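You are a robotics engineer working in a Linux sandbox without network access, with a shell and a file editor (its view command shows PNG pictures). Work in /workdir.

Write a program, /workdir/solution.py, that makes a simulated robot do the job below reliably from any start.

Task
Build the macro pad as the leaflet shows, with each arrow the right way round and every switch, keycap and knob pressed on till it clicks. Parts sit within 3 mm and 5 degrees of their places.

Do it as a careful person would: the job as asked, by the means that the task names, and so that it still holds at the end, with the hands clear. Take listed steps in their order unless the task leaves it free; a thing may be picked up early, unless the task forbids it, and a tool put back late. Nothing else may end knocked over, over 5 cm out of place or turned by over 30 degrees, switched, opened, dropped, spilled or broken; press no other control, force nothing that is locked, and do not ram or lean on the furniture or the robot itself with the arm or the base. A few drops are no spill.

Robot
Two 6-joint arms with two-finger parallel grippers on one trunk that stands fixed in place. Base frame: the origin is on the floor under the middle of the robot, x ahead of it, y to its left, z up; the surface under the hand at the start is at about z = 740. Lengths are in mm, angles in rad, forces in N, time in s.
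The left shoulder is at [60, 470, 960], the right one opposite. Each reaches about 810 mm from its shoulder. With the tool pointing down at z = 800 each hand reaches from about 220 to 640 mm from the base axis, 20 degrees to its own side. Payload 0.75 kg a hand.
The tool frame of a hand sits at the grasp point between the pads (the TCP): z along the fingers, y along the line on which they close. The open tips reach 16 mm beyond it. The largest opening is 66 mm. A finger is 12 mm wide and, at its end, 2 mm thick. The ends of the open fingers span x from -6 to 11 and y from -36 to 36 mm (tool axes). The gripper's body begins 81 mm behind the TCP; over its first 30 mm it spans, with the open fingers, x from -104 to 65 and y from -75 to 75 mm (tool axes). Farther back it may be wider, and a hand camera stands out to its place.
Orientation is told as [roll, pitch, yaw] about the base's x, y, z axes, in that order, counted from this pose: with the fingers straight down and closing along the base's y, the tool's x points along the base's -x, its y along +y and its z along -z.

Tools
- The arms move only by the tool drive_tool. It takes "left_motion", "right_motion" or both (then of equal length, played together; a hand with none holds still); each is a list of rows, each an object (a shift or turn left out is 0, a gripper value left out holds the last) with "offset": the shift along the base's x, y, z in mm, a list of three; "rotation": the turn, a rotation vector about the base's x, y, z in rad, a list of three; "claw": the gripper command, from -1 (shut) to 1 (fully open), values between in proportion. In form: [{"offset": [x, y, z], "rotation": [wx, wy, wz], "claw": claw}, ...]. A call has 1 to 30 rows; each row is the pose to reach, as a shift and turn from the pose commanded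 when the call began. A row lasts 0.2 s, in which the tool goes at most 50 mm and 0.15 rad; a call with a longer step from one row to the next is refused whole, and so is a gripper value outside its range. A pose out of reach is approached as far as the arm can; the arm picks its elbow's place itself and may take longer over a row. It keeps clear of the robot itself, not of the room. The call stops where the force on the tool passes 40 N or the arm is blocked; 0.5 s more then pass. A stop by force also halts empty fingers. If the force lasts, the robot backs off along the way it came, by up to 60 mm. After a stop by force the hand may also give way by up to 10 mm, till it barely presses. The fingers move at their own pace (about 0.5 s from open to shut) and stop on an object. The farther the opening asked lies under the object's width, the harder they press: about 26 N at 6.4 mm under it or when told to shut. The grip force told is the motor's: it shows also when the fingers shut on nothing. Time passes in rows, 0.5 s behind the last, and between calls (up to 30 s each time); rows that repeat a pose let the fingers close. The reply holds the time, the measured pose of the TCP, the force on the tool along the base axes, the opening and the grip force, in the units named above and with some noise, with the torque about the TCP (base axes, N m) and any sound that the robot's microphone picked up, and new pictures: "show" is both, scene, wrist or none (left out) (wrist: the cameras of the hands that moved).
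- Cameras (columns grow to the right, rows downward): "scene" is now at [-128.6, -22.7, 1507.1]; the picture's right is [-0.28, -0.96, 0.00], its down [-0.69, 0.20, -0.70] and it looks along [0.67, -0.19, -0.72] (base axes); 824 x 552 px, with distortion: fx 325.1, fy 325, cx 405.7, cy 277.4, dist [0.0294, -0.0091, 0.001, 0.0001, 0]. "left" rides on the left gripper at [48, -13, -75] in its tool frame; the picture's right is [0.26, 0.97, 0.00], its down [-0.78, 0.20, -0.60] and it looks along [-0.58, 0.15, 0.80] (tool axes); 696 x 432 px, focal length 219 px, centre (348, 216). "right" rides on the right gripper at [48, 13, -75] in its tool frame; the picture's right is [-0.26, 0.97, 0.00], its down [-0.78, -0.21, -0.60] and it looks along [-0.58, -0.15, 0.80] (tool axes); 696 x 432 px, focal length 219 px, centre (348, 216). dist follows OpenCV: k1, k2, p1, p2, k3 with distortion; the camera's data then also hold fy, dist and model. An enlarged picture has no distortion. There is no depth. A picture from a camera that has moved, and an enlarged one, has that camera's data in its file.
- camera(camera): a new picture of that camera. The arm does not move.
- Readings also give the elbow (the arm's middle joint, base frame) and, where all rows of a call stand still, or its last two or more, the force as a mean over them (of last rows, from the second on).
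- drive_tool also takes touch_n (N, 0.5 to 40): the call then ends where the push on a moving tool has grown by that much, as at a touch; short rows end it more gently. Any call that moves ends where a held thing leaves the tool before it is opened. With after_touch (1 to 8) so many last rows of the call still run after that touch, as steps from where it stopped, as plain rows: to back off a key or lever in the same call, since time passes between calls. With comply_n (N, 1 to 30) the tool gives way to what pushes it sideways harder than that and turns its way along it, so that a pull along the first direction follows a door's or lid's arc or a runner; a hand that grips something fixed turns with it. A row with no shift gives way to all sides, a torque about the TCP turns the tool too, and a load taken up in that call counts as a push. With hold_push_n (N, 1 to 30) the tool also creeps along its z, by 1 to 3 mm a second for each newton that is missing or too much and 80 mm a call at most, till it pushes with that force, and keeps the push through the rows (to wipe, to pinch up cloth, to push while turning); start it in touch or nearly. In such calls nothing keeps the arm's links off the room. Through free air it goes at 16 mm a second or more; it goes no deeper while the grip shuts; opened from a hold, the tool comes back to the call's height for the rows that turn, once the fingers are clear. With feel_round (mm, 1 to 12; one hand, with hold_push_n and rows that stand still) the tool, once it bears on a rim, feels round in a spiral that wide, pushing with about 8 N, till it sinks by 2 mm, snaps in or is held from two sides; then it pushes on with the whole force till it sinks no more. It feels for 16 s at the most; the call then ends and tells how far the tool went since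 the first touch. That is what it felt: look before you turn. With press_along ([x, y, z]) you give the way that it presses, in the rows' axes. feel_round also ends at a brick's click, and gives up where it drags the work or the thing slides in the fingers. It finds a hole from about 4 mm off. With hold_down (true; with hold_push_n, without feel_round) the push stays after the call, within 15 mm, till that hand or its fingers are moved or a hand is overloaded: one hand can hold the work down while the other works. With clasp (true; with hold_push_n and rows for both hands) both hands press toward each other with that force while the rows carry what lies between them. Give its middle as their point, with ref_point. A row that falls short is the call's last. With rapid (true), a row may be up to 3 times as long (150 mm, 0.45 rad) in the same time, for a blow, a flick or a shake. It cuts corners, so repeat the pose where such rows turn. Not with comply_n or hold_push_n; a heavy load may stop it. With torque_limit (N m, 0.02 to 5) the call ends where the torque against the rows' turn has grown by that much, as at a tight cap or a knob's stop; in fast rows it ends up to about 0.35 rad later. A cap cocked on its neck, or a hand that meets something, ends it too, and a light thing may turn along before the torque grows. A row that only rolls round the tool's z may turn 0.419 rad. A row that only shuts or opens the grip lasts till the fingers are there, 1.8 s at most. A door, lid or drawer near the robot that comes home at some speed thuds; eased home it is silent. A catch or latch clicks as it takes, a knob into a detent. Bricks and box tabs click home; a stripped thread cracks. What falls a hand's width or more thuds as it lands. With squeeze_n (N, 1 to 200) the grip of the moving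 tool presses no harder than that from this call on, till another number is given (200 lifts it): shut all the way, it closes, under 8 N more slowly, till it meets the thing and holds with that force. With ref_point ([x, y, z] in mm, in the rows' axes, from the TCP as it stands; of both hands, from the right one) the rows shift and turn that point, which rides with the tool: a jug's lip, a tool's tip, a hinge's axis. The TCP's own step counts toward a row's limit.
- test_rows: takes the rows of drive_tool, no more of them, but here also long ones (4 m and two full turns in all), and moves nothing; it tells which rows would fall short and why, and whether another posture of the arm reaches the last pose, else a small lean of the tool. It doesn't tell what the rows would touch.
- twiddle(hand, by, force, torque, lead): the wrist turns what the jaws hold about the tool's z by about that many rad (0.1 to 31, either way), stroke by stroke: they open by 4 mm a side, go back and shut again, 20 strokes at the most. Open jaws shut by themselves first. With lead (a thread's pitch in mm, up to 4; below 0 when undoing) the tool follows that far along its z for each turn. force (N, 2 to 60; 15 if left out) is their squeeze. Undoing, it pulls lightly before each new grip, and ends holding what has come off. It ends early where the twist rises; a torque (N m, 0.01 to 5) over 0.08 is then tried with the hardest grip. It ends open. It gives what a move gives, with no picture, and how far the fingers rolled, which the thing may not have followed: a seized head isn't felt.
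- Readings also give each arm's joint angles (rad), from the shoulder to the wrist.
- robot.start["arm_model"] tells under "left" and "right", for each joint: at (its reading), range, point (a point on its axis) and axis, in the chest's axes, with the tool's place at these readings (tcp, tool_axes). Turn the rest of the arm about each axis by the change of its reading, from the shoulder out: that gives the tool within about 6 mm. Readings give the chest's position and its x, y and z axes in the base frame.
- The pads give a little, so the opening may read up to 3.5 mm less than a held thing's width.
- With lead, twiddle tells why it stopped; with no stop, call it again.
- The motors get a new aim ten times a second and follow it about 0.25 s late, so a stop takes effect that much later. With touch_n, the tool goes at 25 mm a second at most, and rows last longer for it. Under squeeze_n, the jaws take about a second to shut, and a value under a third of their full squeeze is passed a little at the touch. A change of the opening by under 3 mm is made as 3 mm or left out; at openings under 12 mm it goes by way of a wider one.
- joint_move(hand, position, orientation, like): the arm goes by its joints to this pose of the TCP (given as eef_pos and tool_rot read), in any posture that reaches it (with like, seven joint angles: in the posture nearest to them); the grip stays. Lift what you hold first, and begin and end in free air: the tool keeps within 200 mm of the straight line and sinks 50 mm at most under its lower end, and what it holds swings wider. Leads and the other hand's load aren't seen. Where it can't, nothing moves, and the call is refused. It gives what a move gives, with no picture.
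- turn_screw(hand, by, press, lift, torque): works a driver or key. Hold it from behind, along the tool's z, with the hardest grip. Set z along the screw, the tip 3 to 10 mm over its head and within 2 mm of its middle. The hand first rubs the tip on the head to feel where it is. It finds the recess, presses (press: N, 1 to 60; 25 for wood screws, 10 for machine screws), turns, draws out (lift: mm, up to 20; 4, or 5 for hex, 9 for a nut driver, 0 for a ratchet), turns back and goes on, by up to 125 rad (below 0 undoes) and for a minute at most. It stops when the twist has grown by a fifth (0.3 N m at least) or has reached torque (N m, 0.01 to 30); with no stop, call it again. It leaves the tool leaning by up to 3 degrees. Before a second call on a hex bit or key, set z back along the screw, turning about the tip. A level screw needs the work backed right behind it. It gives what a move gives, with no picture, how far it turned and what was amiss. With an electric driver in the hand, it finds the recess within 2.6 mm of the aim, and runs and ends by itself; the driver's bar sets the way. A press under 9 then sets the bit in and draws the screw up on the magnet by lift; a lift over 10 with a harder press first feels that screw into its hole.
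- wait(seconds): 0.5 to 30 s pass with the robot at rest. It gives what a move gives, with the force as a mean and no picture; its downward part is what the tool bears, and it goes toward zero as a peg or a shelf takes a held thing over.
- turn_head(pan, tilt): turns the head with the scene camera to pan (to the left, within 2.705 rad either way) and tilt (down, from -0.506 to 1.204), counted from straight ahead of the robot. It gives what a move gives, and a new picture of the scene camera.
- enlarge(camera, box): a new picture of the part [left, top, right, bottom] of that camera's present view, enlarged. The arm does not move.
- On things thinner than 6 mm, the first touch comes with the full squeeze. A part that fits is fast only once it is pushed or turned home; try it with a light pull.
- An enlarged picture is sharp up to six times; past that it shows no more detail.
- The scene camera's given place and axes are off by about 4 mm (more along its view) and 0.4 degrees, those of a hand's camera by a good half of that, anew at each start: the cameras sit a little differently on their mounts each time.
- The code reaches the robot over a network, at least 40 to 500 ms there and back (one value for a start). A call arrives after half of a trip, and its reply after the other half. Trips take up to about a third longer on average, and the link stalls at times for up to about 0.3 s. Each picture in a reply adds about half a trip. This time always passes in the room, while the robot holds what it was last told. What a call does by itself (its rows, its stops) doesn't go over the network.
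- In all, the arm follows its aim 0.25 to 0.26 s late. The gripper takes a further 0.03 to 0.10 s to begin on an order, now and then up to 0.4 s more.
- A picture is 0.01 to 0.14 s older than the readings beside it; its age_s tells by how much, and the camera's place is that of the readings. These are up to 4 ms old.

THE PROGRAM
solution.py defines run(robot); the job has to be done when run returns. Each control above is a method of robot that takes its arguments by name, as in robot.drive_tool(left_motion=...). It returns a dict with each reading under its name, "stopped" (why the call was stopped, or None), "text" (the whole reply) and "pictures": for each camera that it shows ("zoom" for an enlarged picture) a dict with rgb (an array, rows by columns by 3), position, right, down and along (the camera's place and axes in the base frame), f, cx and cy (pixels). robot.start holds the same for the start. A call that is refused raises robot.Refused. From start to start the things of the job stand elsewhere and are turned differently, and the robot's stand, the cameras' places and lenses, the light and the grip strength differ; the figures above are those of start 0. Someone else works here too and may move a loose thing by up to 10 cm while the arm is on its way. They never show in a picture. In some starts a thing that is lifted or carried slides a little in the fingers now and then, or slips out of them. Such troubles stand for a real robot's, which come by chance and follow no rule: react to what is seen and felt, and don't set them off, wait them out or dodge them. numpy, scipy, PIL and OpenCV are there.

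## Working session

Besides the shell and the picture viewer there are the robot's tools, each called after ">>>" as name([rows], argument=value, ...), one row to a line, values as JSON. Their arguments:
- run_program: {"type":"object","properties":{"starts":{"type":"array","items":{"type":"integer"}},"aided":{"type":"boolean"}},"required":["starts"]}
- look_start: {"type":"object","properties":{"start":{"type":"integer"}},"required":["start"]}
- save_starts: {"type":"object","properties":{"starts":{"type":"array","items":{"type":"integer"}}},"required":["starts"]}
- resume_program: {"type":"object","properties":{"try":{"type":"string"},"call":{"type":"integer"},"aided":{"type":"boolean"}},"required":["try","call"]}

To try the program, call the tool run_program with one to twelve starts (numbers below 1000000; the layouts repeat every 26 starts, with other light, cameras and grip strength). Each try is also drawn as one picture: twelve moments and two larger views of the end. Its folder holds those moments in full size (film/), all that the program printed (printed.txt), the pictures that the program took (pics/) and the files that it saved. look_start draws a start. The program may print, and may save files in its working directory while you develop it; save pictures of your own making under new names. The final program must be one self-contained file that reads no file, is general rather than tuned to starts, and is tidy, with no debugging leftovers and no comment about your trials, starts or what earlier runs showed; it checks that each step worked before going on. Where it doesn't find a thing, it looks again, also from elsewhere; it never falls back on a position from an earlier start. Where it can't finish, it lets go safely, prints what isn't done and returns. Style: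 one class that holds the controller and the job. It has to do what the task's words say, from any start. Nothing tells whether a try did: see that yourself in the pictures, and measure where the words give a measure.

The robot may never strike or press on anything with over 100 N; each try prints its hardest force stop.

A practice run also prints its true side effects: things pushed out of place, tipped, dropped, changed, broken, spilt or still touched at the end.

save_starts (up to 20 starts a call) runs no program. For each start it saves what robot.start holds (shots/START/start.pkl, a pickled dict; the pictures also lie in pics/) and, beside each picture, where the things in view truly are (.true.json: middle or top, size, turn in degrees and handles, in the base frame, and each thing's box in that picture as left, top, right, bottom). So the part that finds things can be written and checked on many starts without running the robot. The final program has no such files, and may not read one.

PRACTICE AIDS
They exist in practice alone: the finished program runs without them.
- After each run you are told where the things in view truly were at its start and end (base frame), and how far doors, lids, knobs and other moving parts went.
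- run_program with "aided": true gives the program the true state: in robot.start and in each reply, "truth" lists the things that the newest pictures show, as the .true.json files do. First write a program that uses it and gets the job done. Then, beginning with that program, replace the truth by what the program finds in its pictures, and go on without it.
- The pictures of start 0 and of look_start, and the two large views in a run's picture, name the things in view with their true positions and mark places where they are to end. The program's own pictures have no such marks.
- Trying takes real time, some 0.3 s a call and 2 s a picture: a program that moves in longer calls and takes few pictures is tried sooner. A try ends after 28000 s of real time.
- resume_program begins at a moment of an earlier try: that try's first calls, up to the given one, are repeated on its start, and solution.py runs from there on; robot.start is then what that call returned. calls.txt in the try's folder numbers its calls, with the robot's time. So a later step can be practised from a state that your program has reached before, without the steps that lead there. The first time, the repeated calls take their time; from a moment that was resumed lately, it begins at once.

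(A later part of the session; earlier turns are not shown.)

```bash
cd /workdir && cat src/m_core.py
```

```text
# ---------------------------------------------------------------- the controller and the job

STIFFNESS = np.array([45.0, 260.0, 230.0, 13.0, 120.0, 10.0]) * 1000
SAG = np.array([0.0, 0.018, 0.014, 0.025, 0.0, 0.0])
FRICTION = np.array([0.0015, 0.007, 0.007, 0.0015, 0.004, 0.0025])
LOAD_FRICTION = np.array([0.0, 0.007, 0.001, 0.0, 0.0, 0.0])
ARM_DOUBT = np.array([0.012, 0.02, 0.02, 0.04, 0.04, 0.07, 0.01, 0.01, 1.2])
HEAD_DOUBT = np.array([4, 4, 4, 0.007, 0.007, 0.007])
SIGHT_DOUBT = np.diag(np.array([0.35, 0.35, 0.35, 0.004, 0.004, 0.002]) ** 2)
HOLD_DOUBT, SLIDE_DOUBT = np.array([1.0, 0.4, 0.5, 0.015, 0.03, 0.015]), np.array([3.0, 0.5, 3.0, 0.04, 0.2, 0.1])
CRUISE, SLIDING_FORCE = TABLE + 50, 2.0


class Mishap(Exception):
    """A step did not work out; the robot takes a fresh look and plans anew."""


class MacroPadBuilder:
    def __init__(self, robot):
        self.robot, self.chance, self.snapped = robot, np.random.default_rng(0), False
        self.errors, self.doubt, self.things = np.zeros(0), np.zeros((0, 0)), []
        self.clutter, self.front, self.station = None, None, None
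        start = robot.start
        chest = pose(start["chest position"], turn_of(np.array(start["chest axes"]).T))
        self.head = Record(name="scene", slot=self.new_slot(HEAD_DOUBT))
        self.hands = [Record(name=name, arm=arm_of(start["arm_model"][name], chest), slot=self.new_slot(ARM_DOUBT),
                             lag=np.zeros(6), slip=np.zeros(6), load=None, parked=False) for name in ("left", "right")]
        self.read(start)
        for hand in self.hands:
            hand.lens = view_of(start["pictures"][hand.name])
            hand.told_mount = hand.mount = inverse(hand.reading) @ hand.lens.frame
        self.pad = self.new_thing("case", "case", case_shape(), None)
        self.board = self.new_thing("board", "board", board_shape(), flat(0, 0, CASE_FLOOR))
        self.plate = self.new_thing("plate", "plate", plate_shape(), flat(0, 0, BOARD_TOP))
        switches = [self.new_thing("switch", "switch", switch_shape(), flat(*spot, BOARD_TOP)) for spot in KEY_SPOTS]
        caps = [self.new_thing(colour, "cap", cap_shape(colour), flat(*spot, CAP_SEAT))
                for colour, spot in zip(CAP_MARKS, KEY_SPOTS)]
        knobs = [self.new_thing(colour, "knob", knob_shape(), flat(*spot, KNOB_SEAT)) for colour, spot in KNOB_SPOTS.items()]
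        for cap in caps:
            cap.symmetry = 4 if CAP_MARKS[cap.name] in ("dot", "square") else 1
        self.steps = [[self.board], [self.plate], switches, caps, knobs]

    # ------------------------------------------------------------ what the robot believes

    def new_slot(self, deviations):
        slot = slice(len(self.errors), len(self.errors) + len(deviations))
        self.errors, self.doubt = np.pad(self.errors, (0, len(deviations))), np.pad(self.doubt, (0, len(deviations)))
        self.doubt[slot, slot] = np.diag(np.square(deviations))
        return slot

    def new_thing(self, name, sort, shape, seat):
        thing = Record(name=name, kind=sort, shape=shape, seat=seat, seated=False, frame=None, failures=0.0,
                       slot=self.new_slot(np.ones(6)), **KINDS[sort])
        self.things.append(thing)
        return thing

    def believe(self, thing, frame, deviations):
        thing.frame = frame
        self.doubt[thing.slot, :] = self.doubt[:, thing.slot] = 0
        self.loosen(thing, deviations)

    def loosen(self, thing, deviations):
        self.doubt[thing.slot, thing.slot] += np.diag(np.square(deviations))

    def read(self, reply):
        for hand in self.hands:
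            turn = Rotation.from_euler("xyz", reply[hand.name + "_tool_rot"]).as_rotvec()
            hand.reading = pose(reply[hand.name + "_eef_pos"], turn) @ DOWNWARD
            hand.angles = solve(hand.arm, hand.reading)
            hand.opening = reply[hand.name + "_opening"]
            hand.force = np.array(reply[hand.name + "_contact_force"])
            hand.joints = list(reply[hand.name + "_joint angles"])
        self.snapped |= any("heard" in line and "snap" in line for line in reply["text"].splitlines())
        return reply

    def joint_effect(self, hand, angles):
        """How the arm's errors (six offsets, two sags under its weight, the hand's length) bend its joints."""
        effect = np.eye(6, 9)
        effect[[1, 2], [6, 7]] = chain(hand.arm, angles)[1][2, 1:3] / 500
        return effect

    def true_tool(self, hand, angles):
        """Where the tool truly is at these joint readings, and how that depends on the arm's errors."""
        effect, errors = self.joint_effect(hand, angles), self.errors[hand.slot]
        tool, slopes = chain(hand.arm, angles + effect @ errors)
        slopes = slopes @ effect
        slopes[:3, 8] = tool[:3, 2]
        return tool @ flat(0, 0, errors[8]), slopes

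    def tool(self, hand):
        return self.true_tool(hand, hand.angles)[0]

    def angles_for(self, hand, tool):
        errors = self.errors[hand.slot]
        angles = solve(hand.arm, tool @ flat(0, 0, -errors[8]))
        return angles - self.joint_effect(hand, angles) @ errors

    def place_view(self, view):
        """Gives a view its camera's true pose and that pose's dependence on the errors."""
        if view.eye is self.head:
            view.frame, view.slopes = moved(view.told, self.errors[self.head.slot]), np.eye(6)
        else:
            view.tool, slopes = self.true_tool(view.eye, solve(view.eye.arm, view.told @ inverse(view.eye.told_mount)))
            view.frame = view.tool @ view.eye.mount
            view.slopes = lever(view.frame[:3, 3] - view.tool[:3, 3]) @ slopes

    def sight_slopes(self, view, thing):
        slopes = np.zeros((6, len(self.errors)))
        slopes[:, thing.slot] = np.eye(6)
        slopes[:, view.eye.slot] = -lever(thing.frame[:3, 3] - view.frame[:3, 3]) @ view.slopes
        return slopes

    def sight_doubt(self, view, thing):
        slopes, depth = self.sight_slopes(view, thing), 0.004 * np.r_[thing.frame[:3, 3] - view.frame[:3, 3], 0, 0, 0]
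        return slopes @ self.doubt @ slopes.T + SIGHT_DOUBT + np.outer(depth, depth)

    def learn(self, view, thing, found):
        """Iterated Kalman update of the cameras' errors and of all poses with one sighting."""
        seen, total = inverse(view.frame) @ found.frame, np.zeros(len(self.errors))
        for _ in range(3):
            slopes = self.sight_slopes(view, thing)
            mix = np.eye(6) + found.firmness @ self.sight_doubt(view, thing)
            gain = self.doubt @ slopes.T @ np.linalg.inv(mix)
            step = gain @ (found.firmness @ (gap(thing.frame, view.frame @ seen) + slopes @ total) + found.pull) - total
            total += step
            self.errors += step
            for other in self.things:
                if other.frame is not None:
                    other.frame = moved(other.frame, step[other.slot])
            self.place_view(view)
        self.doubt -= gain @ found.firmness @ slopes @ self.doubt
        self.doubt = (self.doubt + self.doubt.T) / 2
        thing.frame = view.frame @ seen

    # ------------------------------------------------------------ looking

    def view_from(self, hand):
        """What a hand's camera would see now, without the picture."""
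        view = Record(eye=hand, told=hand.reading @ hand.told_mount, f=hand.lens.f, middle=hand.lens.middle)
        self.place_view(view)
        return view

    def look(self, hand, points, margin):
        """An enlarged picture of a hand's camera that takes in these points with a margin (mm)."""
        camera = self.view_from(hand)
        size = np.array(hand.lens.rgb.shape[1::-1])
        pixels = np.clip(project(camera, points), 0, size)
        border = margin * camera.f / norm(np.mean(points, 0) - camera.frame[:3, 3])
        half = size / 2 * np.clip(np.max((np.ptp(pixels, axis=0) + 2 * border) / size), 1 / 6, 0.99)
        middle = np.clip((pixels.min(0) + pixels.max(0)) / 2, half, size - half)
        box = np.rint(np.r_[middle - half, middle + half]).astype(int).tolist()
        view = view_of(self.robot.enlarge(camera=hand.name, box=box)["pictures"]["zoom"])
        view.eye, view.told = hand, view.frame
        self.place_view(view)
        view.screens = placed(finger_solids(hand.opening, 0.8), view.tool)
        return view

    def find_fingers(self, hand):
        """Measures where the hand's camera sits, from the open fingertips in its picture."""
        shape = fingertips_shape(hand.opening)
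        view = self.look(hand, apply(self.tool(hand), shape.corners), 5)
        view.frame, view.screens = hand.mount, []
        starts = search(view, shape, [flat(0, 0, z) for z in (-4, 0, 4)], 45, coarse=2)
        found = max((fit([view], shape, start, [4, 4, 4, 0.005, 0.005, 0.005]) for start in starts),
                    key=lambda result: result.score)
        if found.score > 0.55:
            hand.mount = inverse(found.frame) @ hand.mount
        return found.score > 0.55

    def match_in(self, view, shape, frame, doubt):
        """The best fit of a shape near a pose that is known within a covariance."""
        deviations = np.sqrt(np.diag(doubt))
        scale = view.f / norm(frame[:3, 3] - view.frame[:3, 3])
        reach = min(3 * norm(deviations[:3]) * scale, 240)
        radius = norm(shape.corners).max()
        step = max(7 / (radius * scale), 0.04)
        turns = step * np.arange(-int(min(2.5 * deviations[5], 0.8) / step), int(min(2.5 * deviations[5], 0.8) / step) + 1)
        starts = [frame]
        if reach > 12 or len(turns) > 1:
            starts += search(view, shape, [moved(frame, np.r_[0, 0, 0, 0, 0, turn]) for turn in turns], reach,
                             coarse=3 if scale * radius > 45 else 2)
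        results = [fit([view], shape, start, 2 * doubt, (18, 9, 5, 3), frame) for start in starts]
        return max(results, key=lambda result: result.score)

    def locate(self, view, thing):
        """Looks for a thing where it is believed to be, and learns from what the view shows of it."""
        screens = view.screens
        view.screens = screens + [solid for other in self.lying(thing) if norm(gap(other.frame, thing.frame)[:3]) < 120
                                  for solid in placed(other.shape.solids, other.frame)]
        found = self.match_in(view, thing.shape, thing.frame, self.sight_doubt(view, thing))
        if thing.kind == "cap" and thing.symmetry == 1:
            turn = self.arrow_turn(view, thing, found.frame)
            thing.frame = thing.frame @ turn
            found = self.match_in(view, thing.shape, thing.frame, self.sight_doubt(view, thing))
        view.screens = screens
        if found.score >= thing.least:
            self.learn(view, thing, found)
        return found.score >= thing.least

    @staticmethod
    def arrow_turn(view, cap, frame):
        """The quarter turn that lays the model's arrow on the arrow that is seen."""
        return max((flat(0, 0, 0, quarter * np.pi / 2) for quarter in range(4)),
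                   key=lambda turn: fit([view], cap.shape, frame @ turn, [0.3, 0.3, 0.3, 0.01, 0.01, 0.02], (4,)).score)

    def sight(self, hand, thing):
        """Looks closely at a thing that may have shifted a little."""
        self.loosen(thing, [2.2, 2.2, 0, 0, 0, 0.02 if not thing.lean else 0.06])
        margin = 2.5 * np.sqrt(np.trace(self.sight_doubt(self.view_from(hand), thing)[:3, :3]))
        view = self.look(hand, apply(thing.frame, thing.shape.corners), margin)
        if hand.load is not None:
            view.screens += placed(hand.load.shape.solids, view.tool @ hand.hold)
        if not self.locate(view, thing):
            raise Mishap(f"the {thing.name} is not where it was")

    def see_load(self, hand):
        """Measures how a part sits in the fingers: as it was taken, unless it has slid."""
        thing = hand.load
        view = self.look(hand, apply(self.tool(hand) @ hand.hold, thing.shape.corners), 8)
        start = view.tool @ hand.first_hold
        spread = lever(start[:3, 3] - apply(view.tool, (3, 0, 13))) @ np.kron(np.eye(2), view.tool[:3, :3])
        firm, slid = (self.match_in(view, thing.shape, start, spread @ np.diag(doubt ** 2) @ spread.T)
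                      for doubt in (HOLD_DOUBT, SLIDE_DOUBT))
        found = slid if slid.score > firm.score + 0.06 else firm
        if found.score < 0.75 * thing.least:
            raise Mishap(f"the {thing.name} sits badly in the fingers")
        hand.hold = inverse(view.tool) @ found.frame
        if found is slid:
            hand.first_hold = hand.hold

    def scene_view(self):
        """The whole bench from the head, put together from six enlarged pictures."""
        whole = view_of(self.read(self.robot.turn_head(pan=0.0, tilt=0.85))["pictures"]["scene"])
        size = np.array(whole.rgb.shape[1::-1]) / 6
        middle = project(whole, (500, 0, TABLE))
        corners = [middle + (size - 4) * (column, row) for column in (-1.5, -0.5, 0.5) for row in (-1, 0)]
        boxes = [np.rint(np.r_[corner - 2, corner - 2 + size]).astype(int).tolist() for corner in corners]
        view = stitched([view_of(self.robot.enlarge(camera="scene", box=box)["pictures"]["zoom"]) for box in boxes])
        view.eye, view.told = self.head, view.frame
        self.place_view(view)
        return view

    def adopt(self, view, things, sightings):
        """Takes the best sightings as the places of things that look alike."""
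        sightings = [found for found in sightings if found.score >= things[0].least]
        for thing, found in zip(things, sightings):
            if thing.kind in ("board", "plate"):
                self.believe(thing, found.frame, [30, 30, 8, 0.3, 0.3, 0.3])
            else:
                self.believe(thing, flat(*found.frame[:2, 3], TABLE, yaw_of(found.frame)), [30, 30, 0.2, 0.002, 0.002, 0.1])
            found.frame = view.frame @ inverse(view.first_frame) @ found.frame
            self.learn(view, thing, found)
            self.loosen(thing, [0, 0, 3, 0.04, 0.04, 0] if thing.kind in ("board", "plate") else np.zeros(6))

    def find_things(self, view):
        """Searches a view for all things whose place is not known."""
        missing = self.missing()
        for thing in missing:
            if not thing.lean:
                view.first_frame = view.frame
                self.adopt(view, [thing], find_large(view, bench_map(view, TABLE + 10), thing))
        bench = bench_map(view, TABLE + 10)
        known = covered(view, bench.height, [apply(thing.frame, thing.shape.corners) for thing in self.lying()])
        for name in dict.fromkeys(thing.name for thing in missing if thing.lean):
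            alike, view.first_frame = [thing for thing in missing if thing.name == name], view.frame
            self.adopt(view, alike, find_small(view, bench, alike[0], known))

    def survey(self):
        """Clears the view, forgets where things were and finds them anew."""
        for hand in self.hands:
            self.park(hand)
        view = self.scene_view()
        for thing in self.things:
            thing.frame = None
        self.find_things(view)
        bodies = [apply(thing.frame, thing.shape.corners) for thing in self.lying()]
        self.clutter = clutter_of(bench_map(view, TABLE), covered(view, TABLE, bodies))
        if self.front is None and bodies:
            self.front = np.concatenate(bodies)[:, 0].min() - 6

    # ------------------------------------------------------------ moving

    def command(self, hand):
        """The pose to ask for so that the joints come to their planned angles in spite of weight and friction."""
        levers = -chain(hand.arm, hand.plan)[1][2] / 500
        friction = hand.slip * (FRICTION + LOAD_FRICTION * np.abs(levers))
        return chain(hand.arm, hand.plan - SAG * levers + friction + hand.lag)[0]

    def reset_aim(self, hand):
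        """Sets the commanded pose outright, since rows only tell changes to it."""
        hand.plan = hand.angles
        hand.aim = self.command(hand)
        turn = Rotation.from_matrix((hand.aim @ DOWNWARD)[:3, :3]).as_euler("xyz")
        try:
            self.read(self.robot.joint_move(hand=hand.name, position=hand.aim[:3, 3].tolist(), orientation=turn.tolist(),
                                            like=hand.joints))
        except self.robot.Refused:
            hand.aim = hand.reading

    def drive(self, hand, stops, opening=None, pace=38.0, **options):
        """Leads a hand through postures (joint angles), in rows of at most `pace` mm."""
        aims = []
        for stop in stops:
            last = hand.plan
            speeds = np.array([chain(hand.arm, last + share * (stop - last))[1] @ (stop - last) for share in (0, 0.5, 1)])
            count = int(max(norm(speeds[:, :3]).max() / pace, norm(speeds[:, 3:]).max() / 0.115)) + 1
            for hand.plan in np.linspace(last, stop, count + 1)[1:]:
                hand.slip = np.clip(hand.slip + (stop - last) / count / 0.001, -1, 1)
                aims.append(self.command(hand))
        while aims:
            origin, rows = hand.aim, []
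            while aims and len(rows) < 30 and (not rows or norm(rows[-1]["rotation"]) < 1.6):
                step = gap(hand.aim, aims[0])
                excess = max(norm(step[:3]) / 49, norm(step[3:]) / 0.145)
                hand.aim = aims.pop(0) if excess <= 1 else moved(hand.aim, step / np.ceil(excess))
                step = gap(origin, hand.aim)
                rows.append({"offset": step[:3].tolist(), "rotation": step[3:].tolist()})
            if opening is not None:
                rows[0]["claw"] = opening / 33 - 1
            reply = self.read(self.robot.drive_tool(**{hand.name + "_motion": rows}, **options))
            if reply["stopped"]:
                hand.plan, hand.aim = hand.angles, hand.reading
                raise Mishap(reply["stopped"])
            if hand.load is not None and not self.holds(hand):
                hand.plan = solve(hand.arm, hand.aim) if aims else hand.plan
                raise Mishap(f"the {hand.load.name} has slipped out")

    @staticmethod
    def holds(hand):
        return hand.opening > hand.load.width - 4.2

    def travel(self, hand, *tools, opening=None):
        stops = [self.angles_for(hand, tool) for tool in tools]
        self.drive(hand, stops + stops[-1:] * 2, opening)

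    def grip(self, hand, opening, **options):
        self.drive(hand, [hand.plan] * 3, opening, **options)

    def bearing(self, hand, tool, force):
        """The posture to aim for so that the tool, held back at this pose, exerts a force."""
        angles = self.angles_for(hand, tool)
        return angles + np.asarray(force, float) @ chain(hand.arm, angles)[1][:3] / STIFFNESS

    def way_down(self, hand, goal, height):
        """Postures that come down on a pose so that every joint slides the same way each time."""
        target = self.angles_for(hand, goal)
        above = self.angles_for(hand, raised(goal, height)) - target
        slack = np.where(above < -0.001, -1, 1) * np.maximum([0.002, 0, 0.007, 0.003, 0, 0.003] - np.abs(above), 0)
        return [target + share * (above + slack) for share in (1, 1, 0.55, 0.2, 0, 0, 0)]

    def settle(self, hand, goal, sideways, upright, tries, height=12.0):
        """Comes down on a pose again and again, learning how the joints trail, until the tool is near enough."""
        for _ in range(tries):
            self.drive(hand, self.way_down(hand, goal, height))
            error = gap(goal, self.tool(hand))
            if norm(error[:2]) < sideways and abs(error[2]) < upright and norm(error[3:]) < 0.015:
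                return
            hand.lag = hand.lag + 0.6 * np.clip(hand.plan - hand.angles, -0.015, 0.015)
        if norm(error[:3]) > 4.5:
            raise Mishap("the hand does not get to its place")

    def cruising(self, hand, tool):
        """The pose, raised so that the fingers and their load pass over everything on the bench."""
        points = hand_points(hand.opening)[:-14]
        if hand.load is not None:
            points = np.r_[points, apply(hand.hold, hand.load.shape.corners)]
        return raised(tool, max(CRUISE - apply(tool, points)[:, 2].min(), 0))

    def way_across(self, hand, goal):
        here = self.true_tool(hand, hand.plan)[0]
        step = gap(here, goal)
        if norm(step[:2]) < 12 and norm(step[3:]) < 0.15:
            return []
        start, end = (self.angles_for(hand, self.cruising(hand, tool)) for tool in (here, goal))
        count = 2 + int(max(norm(step[:3]) / 110, np.abs(end - start).max() / 0.8))
        return [self.angles_for(hand, self.cruising(hand, self.true_tool(hand, angles)[0]))
                for angles in np.linspace(start, end, count)]

    def park(self, hand):
        """Takes a hand to its own side, out of the head's view and the other hand's way."""
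        if not hand.parked:
            goal = flat(270, 0.92 * hand.arm.shoulder[1], 1020) @ DOWNWARD
            self.drive(hand, self.way_across(hand, goal) + [self.angles_for(hand, goal)])
            hand.parked = True

    def fly(self, hand, goal, opening=None):
        """Takes a hand over everything on the bench to a pose in free air."""
        self.park(self.hands[hand is self.hands[0]])
        hand.parked, hand.lag = False, 0.6 * hand.lag
        self.drive(hand, self.way_across(hand, goal) + self.way_down(hand, goal, 10), opening)
        error = gap(goal, self.tool(hand))
        if norm(error[:3]) > 18 or norm(error[3:]) > 0.12:
            raise Mishap("the arm has fallen short")
        hand.lag = hand.lag + 0.4 * np.clip(hand.plan - hand.angles, -0.015, 0.015)
```

```bash
cd /workdir && cat src/n_plan.py
```

```text
    # ------------------------------------------------------------ planning

    def lying(self, *but):
        """The things that lie at a known place; the pad stands for all that is built into it."""
        return [thing for thing in self.things if thing.frame is not None and thing not in but]

    def missing(self):
        return [thing for thing in self.things if thing.frame is None and not thing.seated
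                and not any(thing is hand.load for hand in self.hands)]

    def remaining(self):
        return [thing for step in self.steps for thing in step if not thing.seated]

    def reach_costs(self, grasps, frames, lean=0.0):
        """Cost of each grasp on a part at each of some poses; indexed by pose, hand, place of the grasp and tilt."""
        tools = frames[:, None, None] @ grasps
        return np.stack([strain(hand.arm, tools, lean) for hand in self.hands], 1) + (TILTS / 0.42) ** 2

    def pick_costs(self, thing):
        cost = self.reach_costs(thing.grasps, thing.frame[None])[0]
        return cost + crowding(thing.frame @ thing.grasps, min(thing.width + 11, 66), self.lying(thing), self.clutter) + thing.failures

    def seat_costs(self, thing, seats, crowd=0.0):
        """Like reach_costs, for a part that may be turned onto its seat in any way that looks the same."""
        cost = self.reach_costs(thing.grasps, seats, thing.lean) * (1.5 if thing.lean else 1) + crowd
        return cost.min(2, keepdims=True) if thing.symmetry > 1 else cost

    def neighbour_costs(self, thing, tools, later=False):
        """How near the fingers come to the caps and knobs on the pad: now, or once all the others are on."""
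        others = [Record(frame=self.pad.frame @ other.seat, boxes=other.boxes) for other in self.things
                  if other.kind in ("cap", "knob") and other is not thing and (other.seated or later and other.kind == thing.kind)]
        return crowding(tools, thing.width + 1, others + self.lying(thing, self.pad), self.clutter)

    def onward_costs(self, thing, later=False):
        seat = self.pad.frame @ thing.seat
        return self.seat_costs(thing, seat[None], self.neighbour_costs(thing, seat @ thing.grasps, later))[0]

    def direct_way(self, thing, onward):
        """The best hand and grasp to take a part with, given what each grasp costs where the part is to go."""
        cost = self.pick_costs(thing) + onward
        side, place, tilt = np.unravel_index(cost.argmin(), cost.shape)
        return Record(cost=cost.min(), hand=self.hands[side], grasp=(place, tilt), stop=None)

    def free_spots(self, thing, keep_clear=()):
        """Poses on the bench that have room for a thing, and how tight each is."""
        room = room_map(self.lying(thing) + list(keep_clear), self.clutter, self.front)
        places = bench_points(np.argwhere(room[::4, ::4] > 14) * 4, TABLE)
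        places = places[places[:, 0] < 580]
        places = places[self.chance.integers(len(places), size=2500 if thing.lean else 9000)]
        spots = level_frames(places, self.chance.uniform(-np.pi, np.pi, len(places)))
        spare = room[bench_cells(footprint(thing.boxes) @ np.swapaxes(spots[:, :3, :3], 1, 2) + places[:, None])].min(1)
        return spots[spare > 9][:1200], np.maximum((26 - spare[spare > 9][:1200]) / 7, 0) ** 2

    def free_spot(self, hand):
        """Where a hand can best put down what it holds."""
        spots, tightness = self.free_spots(hand.load)
        cost = strain(hand.arm, spots @ inverse(hand.hold)) + tightness + norm(spots[:, :2, 3] - (420, 0)) / 150
        if len(spots) == 0 or cost.min() >= OUT_OF_REACH:
            raise Mishap(f"there is no room for the {hand.load.name}")
        return spots[cost.argmin()]

    def way_round(self, thing, onward, keep_clear=()):
        """The best free spot to put a part down on, so that it can be taken anew from there."""
        spots, tightness = self.free_spots(thing, keep_clear)
        if len(spots) == 0:
            return Record(cost=OUT_OF_REACH)
        there = self.reach_costs(thing.grasps, spots)
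        first = there + self.pick_costs(thing)
        cost = first.min((1, 2, 3)) + (there + onward).min((1, 2, 3)) + tightness \
            + norm(spots[:, :3, 3] - thing.frame[:3, 3]) / 400
        best = cost.argmin()
        side, place, tilt = np.unravel_index(first[best].argmin(), first[best].shape)
        return Record(cost=cost[best] + DETOUR, hand=self.hands[side], grasp=(place, tilt), stop=spots[best])

    def next_part(self, parts):
        """Of some parts, one that is easy to build in now, the sooner if the others would crowd it."""
        def urgency(thing):
            now, later = (min(self.direct_way(thing, self.onward_costs(thing, later)).cost, 20) for later in (False, True))
            return now - 3 * (later - now)
        return min(parts, key=urgency)

    def best_way(self, thing):
        onward = self.onward_costs(thing)
        way = self.direct_way(thing, onward)
        if way.cost > DETOUR + onward.min() + 1:
            way = min(way, self.way_round(thing, onward), key=lambda way: way.cost)
        return way

    def passage(self, stations):
        """The poses that the pad slides through on its way to each of some stations."""
        start, turns = self.pad.frame, wrap(np.arctan2(stations[:, 1, 0], stations[:, 0, 0]) - yaw_of(self.pad.frame))
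        return [level_frames(start[:3, 3] + share * (stations[:, :3, 3] - start[:3, 3]), yaw_of(start) + share * turns)
                for share in np.linspace(0, 1, 9)]

    def in_the_way(self, stations):
        """For each station and each loose thing: whether the pad would come too near it, there or on its way."""
        loose, passage = self.lying(self.pad), self.passage(stations)
        near = np.zeros((len(stations), len(loose)), bool)
        for index, thing in enumerate(loose):
            points = apply(thing.frame, footprint(thing.boxes)) * [1, 1, 0] + TABLE * UP
            clear = [distance_to((points - frames[:, None, :3, 3]) @ frames[:, :3, :3], self.pad.boxes[:2]).min(1)
                     for frames in passage]
            near[:, index] = np.min(clear, 0) < np.minimum(clear[0] - 1, 14)
        return loose, near

    def station_costs(self, stations):
        """What it would cost to build in the remaining parts with the pad at each of these poses."""
        loose, near = self.in_the_way(stations)
        total = np.zeros(len(stations))
        for thing in self.remaining():
            onward = self.seat_costs(thing, stations @ thing.seat)
            by_detour = onward.min((1, 2, 3)) + DETOUR * (1 if thing.lean else 3) + 2
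            if thing.frame is None:
                total += by_detour
                continue
            picks = self.pick_costs(thing)
            blocks = near[:, loose.index(thing)]
            direct = np.where(blocks, OUT_OF_REACH, (onward + picks).min((1, 2, 3)) - picks.min())
            total += np.minimum(direct, by_detour) + blocks * (1 if thing.lean else OUT_OF_REACH)
        return total

    def slide_costs(self, stations):
        """Cost of each grasp for sliding the pad to each of some stations."""
        on_the_way = np.max([self.reach_costs(self.pad.grasps, frames) for frames in self.passage(stations)], 0)
        at_the_end = crowding(stations[:, None, None] @ self.pad.grasps, self.pad.width + 8, [], self.clutter)
        off_centre = norm(self.pad.grasps[:, len(TILTS) // 2, :2, 3])[:, None] / 15
        return self.pick_costs(self.pad) + on_the_way + at_the_end[:, None] + off_centre

    def best_station(self):
        """Where to slide the pad so that the arms can build comfortably, and how to hold it for that."""
        room, outline = room_map([], self.clutter, self.front), footprint(self.pad.boxes[:2])
        places = np.c_[self.chance.uniform((300, -300), (540, 300), (9000, 2)), np.full(9000, TABLE)]
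        yaws = self.chance.uniform(-np.pi, np.pi, len(places))
        for _ in range(2):
            stations = level_frames(places, yaws)
            spare = [room[bench_cells(outline @ np.swapaxes(frames[:, :3, :3], 1, 2) + frames[:, None, :3, 3])].min(1)
                     for frames in self.passage(stations)]
            stations = stations[(np.min(spare, 0) >= np.minimum(spare[0] - 2, 10)) & (spare[-1] > 10)][:1200]
            if len(stations) == 0:
                return Record(cost=np.inf)
            cost = self.station_costs(stations)
            stations, cost = stations[np.argsort(cost)[:120]], np.sort(cost)[:120]
            slides = self.slide_costs(stations)
            cost += slides.min((1, 2, 3))
            seeds = np.repeat(stations[np.argsort(cost)[:20]], 20, 0)
            scatter = self.chance.normal(size=(len(seeds), 3)) * (np.arange(len(seeds)) % 20 > 0)[:, None]
            places, yaws = seeds[:, :3, 3] + scatter * [8, 8, 0], np.arctan2(seeds[:, 1, 0], seeds[:, 0, 0]) + 0.12 * scatter[:, 2]
        best = cost.argmin()
        side, place, tilt = np.unravel_index(slides[best].argmin(), slides[best].shape)
        return Record(cost=cost[best] + DETOUR, hand=self.hands[side], grasp=(place, tilt), stop=stations[best])
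```

```bash
cd /workdir && cat src/o_job.py
```

```text
    # ------------------------------------------------------------ handling

    def take(self, thing, way):
        """Grips a thing in the planned way; gives False if a close look shows that the plan needs making anew."""
        hand, grasp = way.hand, thing.grasps[way.grasp]
        planned = thing.frame @ grasp
        self.fly(hand, raised(planned, 28), min(thing.width + 11, 66))
        self.sight(hand, thing)
        change = gap(planned, thing.frame @ grasp)
        if norm(change[:3]) > 9 or norm(change[3:]) > 0.15:
            return False
        thing.failures = np.zeros((2, *thing.grasps.shape[:2])) + thing.failures
        thing.failures[(int(hand is self.hands[1]), *way.grasp)] += 3
        self.settle(hand, thing.frame @ grasp, 1.3, 1.1, 4)
        self.grip(hand, 0)
        if not thing.width - 4 < hand.opening < thing.width + 1.2:
            self.grip(hand, min(thing.width + 11, 66) if hand.opening > 4 else 0)
            raise Mishap(f"the fingers have missed the {thing.name}")
        thing.failures[(int(hand is self.hands[1]), *way.grasp)] -= 3
        off = gap(np.eye(4), inverse(thing.frame @ grasp) @ self.tool(hand))
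        hand.hold = hand.first_hold = inverse(grasp @ pose(off[:3] * [1, 0, 1], off[3:] * [0, 1, 0]))
        hand.load, hand.setbacks, thing.frame = thing, 0, None
        return True

    def let_go(self, hand):
        """Eases off, opens a little and draws back upward; gives the pose that the part was left in."""
        thing, tool = hand.load, self.tool(hand)
        hand.load = None
        self.drive(hand, [hand.angles] * 3, min(thing.width + (4 if thing.lean else 8), 66))
        self.travel(hand, raised(tool, 3), raised(tool, 28))
        return tool @ hand.hold

    def put_down(self, hand, spot):
        self.fly(hand, raised(spot, 16) @ inverse(hand.hold))
        self.see_load(hand)
        self.lead(hand, [raised(spot, height) for height in (12, 8, 5, 2, 0, -1.2, -1.2, -1.2)])
        self.leave_on_bench(hand)

    def leave_on_bench(self, hand):
        thing = hand.load
        left = self.let_go(hand)
        self.believe(thing, flat(*left[:2, 3], TABLE, yaw_of(left)), [2, 2, 0.2, 0.002, 0.002, 0.04])
        thing.failures = 0.0

    def shift(self, thing, way):
        """Moves a part to a free spot of the bench."""
        if self.take(thing, way):
            self.put_down(way.hand, way.stop)

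    def move_pad(self, way):
        """Clears the way and slides the pad to its station, leaning on it as hard as the bench holds it back."""
        passage = [Record(frame=frames[0], boxes=self.pad.boxes[:2]) for frames in self.passage(way.stop[None])]
        loose, near = self.in_the_way(way.stop[None])
        for thing in itertools.compress(loose, near[0]):
            onward = self.seat_costs(thing, (way.stop @ thing.seat)[None])[0]
            aside = self.way_round(thing, onward, passage)
            if aside.cost >= OUT_OF_REACH:
                raise Mishap(f"the {thing.name} is in the way and out of reach")
            self.shift(thing, aside)
        if self.in_the_way(way.stop[None])[1].any() or not self.take(self.pad, way):
            return
        hand, shift = way.hand, gap(passage[0].frame, way.stop)
        pull = SLIDING_FORCE * shift[:3] / norm(shift * [1, 1, 0, 0, 0, 40])
        stops = [self.bearing(hand, step.frame @ inverse(hand.hold), pull) for step in passage[1:]]
        self.drive(hand, stops + stops[-1:] * 2, pace=12)
        self.leave_on_bench(hand)
        self.loosen(self.pad, [5, 5, 0, 0, 0, 0.1])
        self.sight(hand, self.pad)
        self.station = self.pad.frame

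    def seat_for(self, hand):
        """The pose on its seat that suits a held part best, in the pad's frame, and what it costs."""
        thing = hand.load
        seats = np.array([thing.seat @ flat(0, 0, 0, 2 * np.pi * turn / thing.symmetry) for turn in range(thing.symmetry)])
        tools = self.pad.frame @ seats @ inverse(hand.hold)
        cost = 1.5 * strain(hand.arm, tools, thing.lean, 0.5) + self.neighbour_costs(thing, tools)
        return seats[cost.argmin()], cost.min()

    def hover(self, hand, height):
        """Holds a part over its seat and measures both; gives the seat's pose."""
        for _ in range(3):
            seat, cost = self.seat_for(hand)
            if cost >= OUT_OF_REACH:
                raise Mishap(f"the seat of the {hand.load.name} is out of reach")
            goal = raised(self.pad.frame @ seat, height) @ inverse(hand.hold)
            self.fly(hand, goal)
            self.see_load(hand)
            self.sight(hand, self.pad)
            change = gap(goal, raised(self.pad.frame @ seat, height) @ inverse(hand.hold))
            if norm(change[:3]) < 7 and norm(change[3:]) < 0.1:
                break
        return self.pad.frame @ seat

    def lead(self, hand, frames):
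        """Leads the held part through some poses."""
        self.drive(hand, [self.angles_for(hand, frame @ inverse(hand.hold)) for frame in frames])

    def height_over(self, hand, seat):
        return (self.tool(hand) @ hand.hold - seat)[2, 3]

    def lay_in(self, hand):
        """Lowers the board or the plate into the case, wiggling it if it catches, and checks that it lies at its place."""
        thing = hand.load
        for _ in range(4):
            self.settle(hand, raised(self.hover(hand, 30), 12) @ inverse(hand.hold), 1.6, 2.2, 3)
            self.sight(hand, self.pad)
            seat = self.pad.frame @ thing.seat
            self.settle(hand, raised(seat, 10) @ inverse(hand.hold), 0.8, 2, 4)
            self.lead(hand, [raised(seat, height) for height in (8, 6, 4, 2, 0, -1, -1, -1)])
            if self.height_over(hand, seat) > 2:
                self.lead(hand, [seat @ flat(1.6 * np.cos(step), 1.6 * np.sin(step), 6 - 0.3 * step, 0.025 * np.sin(1.6 * step))
                                 for step in range(22)] + [raised(seat, -2)] * 3)
            if self.height_over(hand, seat) < 2:
                break
        else:
            raise Mishap(f"the {thing.name} does not go into the case")
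        self.let_go(hand)
        self.believe(thing, seat, [1, 1, 2, 0.03, 0.03, 0.02])
        self.sight(hand, thing)
        self.sight(hand, self.pad)
        self.check_laid(thing)

    def check_laid(self, thing):
        off = gap(self.pad.frame @ thing.seat, thing.frame)
        if norm(off[:2]) < 2 and abs(off[2]) < 2 and norm(off[3:]) < 0.035:
            self.count_in(thing)
        return thing.seated

    def count_in(self, thing):
        """From now on the part is a piece of the pad."""
        thing.seated, thing.frame = True, None
        self.pad.shape = combined([(self.pad.shape, np.eye(4)), (thing.shape, thing.seat)])
        self.pad.boxes = np.r_[self.pad.boxes, thing.boxes + np.r_[thing.seat[:3, 3], 0, 0, 0, 0]]
        if thing is self.plate:
            self.pad.grasps, self.pad.width, self.pad.failures = thing.seat @ thing.grasps, thing.width, 0.0

    def feel_in(self, hand, seat, aside):
        """Tips the part, sets it on the rim of its seat, slides it till its low side catches, and rights it."""
        thing = hand.load
        low = (hand.arm.shoulder - seat[:3, 3]) * [1, 1, 0]
        if thing.kind != "knob":
            low = seat[:3, :2] @ np.where(low @ seat[:3, :2] < 0, -1, 1)
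        low /= norm(low)
        back = low if thing.kind == "switch" else -low
        rim = moved(raised(seat, thing.drop), aside * np.cross(UP, low))
        deep, force = (1.5, 3.0) if thing.kind == "knob" else (0.9, 2.2)

        def tipped(short, height, share=1.0):
            return moved(rim, np.r_[height * UP - short * back, share * thing.lean * np.cross(UP, low)]) @ inverse(hand.hold)

        self.settle(hand, tipped(2.3, 3.5), 0.9, 1.5, 3, 10)
        self.drive(hand, [self.angles_for(hand, tipped(2.3, height)) for height in (2, 0.5, -deep, -deep, -deep)])
        self.drive(hand, [self.bearing(hand, tipped(2.3 * max(1 - 1.4 * share, 0), -deep - share), share * force * back)
                          for share in np.r_[np.linspace(0.08, 1, 13), 1, 1]])
        self.drive(hand, [self.bearing(hand, tipped(0, -deep - 1 - 1.6 * share, 1 - share), min(2 - 2 * share, 1) * force * back)
                          for share in np.r_[np.linspace(0.15, 1, 7), 1, 1]])

    def press_home(self, hand, seat):
        """Follows a part down as far as it sinks freely; once it is near its seat, pushes till it snaps."""
        thing = hand.load
        goal = moved(seat, (self.tool(hand) @ hand.hold - seat)[:3, 3] * [1, 1, 0]) @ inverse(hand.hold)
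        height = self.height_over(hand, seat)
        while height > max(1.8, 0.4 * thing.drop) and not self.snapped:
            self.drive(hand, [self.angles_for(hand, raised(goal, height - 3.5))] * 4)
            if self.height_over(hand, seat) > height - 1:
                return
            height = self.height_over(hand, seat)
        for force in (6, 13, 19, 25):
            if not self.snapped:
                self.drive(hand, [self.bearing(hand, goal, -force * UP)] * 4)

    def snap_on(self, hand):
        thing, self.snapped = hand.load, False
        for aside in (0, 0, 0.9, -0.9, 0):
            seat = self.hover(hand, thing.drop + 20)
            self.feel_in(hand, seat, aside)
            self.press_home(hand, seat)
            if self.snapped:
                self.count_in(thing)
                self.let_go(hand)
                return
            self.travel(hand, self.tool(hand), raised(self.tool(hand), thing.drop + 4))
        raise Mishap(f"the {thing.name} does not snap on")

    # ------------------------------------------------------------ the job

    def prepare(self):
        """Finds the things, and has each hand look at the large ones to learn how its readings are off."""
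        for hand in self.hands:
            self.reset_aim(hand)
        self.survey()
        for hand in self.hands[::-1]:
            large = [thing for thing in self.lying() if not thing.lean]
            large.sort(key=lambda thing: thing is not self.plate)
            for index, thing in enumerate(large):
                outward = (thing.frame[:3, 3] - hand.arm.shoulder) * [1, 1, 0]
                place = hand.arm.shoulder + outward * min(1, (500, 550, 520)[index] / norm(outward))
                yaw = np.arctan2(outward[1], outward[0]) + (0, 0.7, -0.7)[index]
                self.fly(hand, flat(*place[:2], TABLE + (130, 100, 110)[index], yaw) @ pose(turn=(0, -0.15 * index, 0)) @ DOWNWARD, 66)
                if index == 0:
                    self.find_fingers(hand)
                self.locate(self.look(hand, apply(thing.frame, thing.shape.corners), 45 if index == 0 else 25), thing)

    def build_in(self, hand):
        if hand.load.lean:
            self.snap_on(hand)
        else:
            self.lay_in(hand)
            self.station = None
            self.survey()

    def advance(self, parts):
        """Does the next thing that brings one of these parts nearer to its seat."""
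        if self.pad.frame is None or all(thing.frame is None for thing in parts):
            self.survey()
            if self.pad.frame is None or all(thing.frame is None for thing in parts):
                raise Mishap("a part is not to be seen")
        thing = self.next_part([thing for thing in parts if thing.frame is not None])
        way = self.best_way(thing)
        unsettled = self.station is None or norm(gap(self.station, self.pad.frame) * [1, 1, 0, 0, 0, 120]) > 15
        if unsettled and (thing.lean or way.stop is not None or way.cost > 1.5 * DETOUR):
            slide = self.best_station()
            if slide.cost < self.station_costs(self.pad.frame[None])[0]:
                return self.move_pad(slide)
            self.station = self.pad.frame
        if way.cost >= OUT_OF_REACH:
            self.station = None
            raise Mishap(f"the {thing.name} is out of reach")
        if way.stop is not None:
            self.shift(thing, way)
        elif self.take(thing, way):
            self.build_in(way.hand)

    def recover(self, parts):
        """Draws the hands back, takes a fresh look, and goes on with what a hand still holds."""
        for hand in self.hands:
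            if hand.load is self.pad:
                self.let_go(hand)
            if hand.load is not None and not self.holds(hand):
                hand.load = None
            if not hand.parked:
                self.travel(hand, self.tool(hand), raised(self.tool(hand), 30))
                self.reset_aim(hand)
        self.survey()
        for hand in self.hands:
            if hand.load is not None:
                hand.setbacks += 1
                if hand.setbacks == 1 and hand.load in parts and self.pad.frame is not None and self.seat_for(hand)[1] < 15:
                    self.build_in(hand)
                else:
                    self.put_down(hand, self.free_spot(hand))

    def run(self):
        mishaps, ready, upset = 0, False, False
        while self.remaining() and mishaps < 12:
            parts = next(parts for parts in ([thing for thing in step if not thing.seated] for step in self.steps) if parts)
            try:
                if upset:
                    self.recover(parts)
                    upset = False
                elif not ready:
                    self.prepare()
                    ready = True
                else:
                    self.advance(parts)
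            except (Mishap, self.robot.Refused) as mishap:
                print(f"Trouble: {mishap}")
                mishaps, upset = mishaps + 1, True
        for hand in self.hands:
            self.park(hand)
        if self.remaining():
            print("Not built in:", ", ".join(thing.name for thing in self.remaining()))
```

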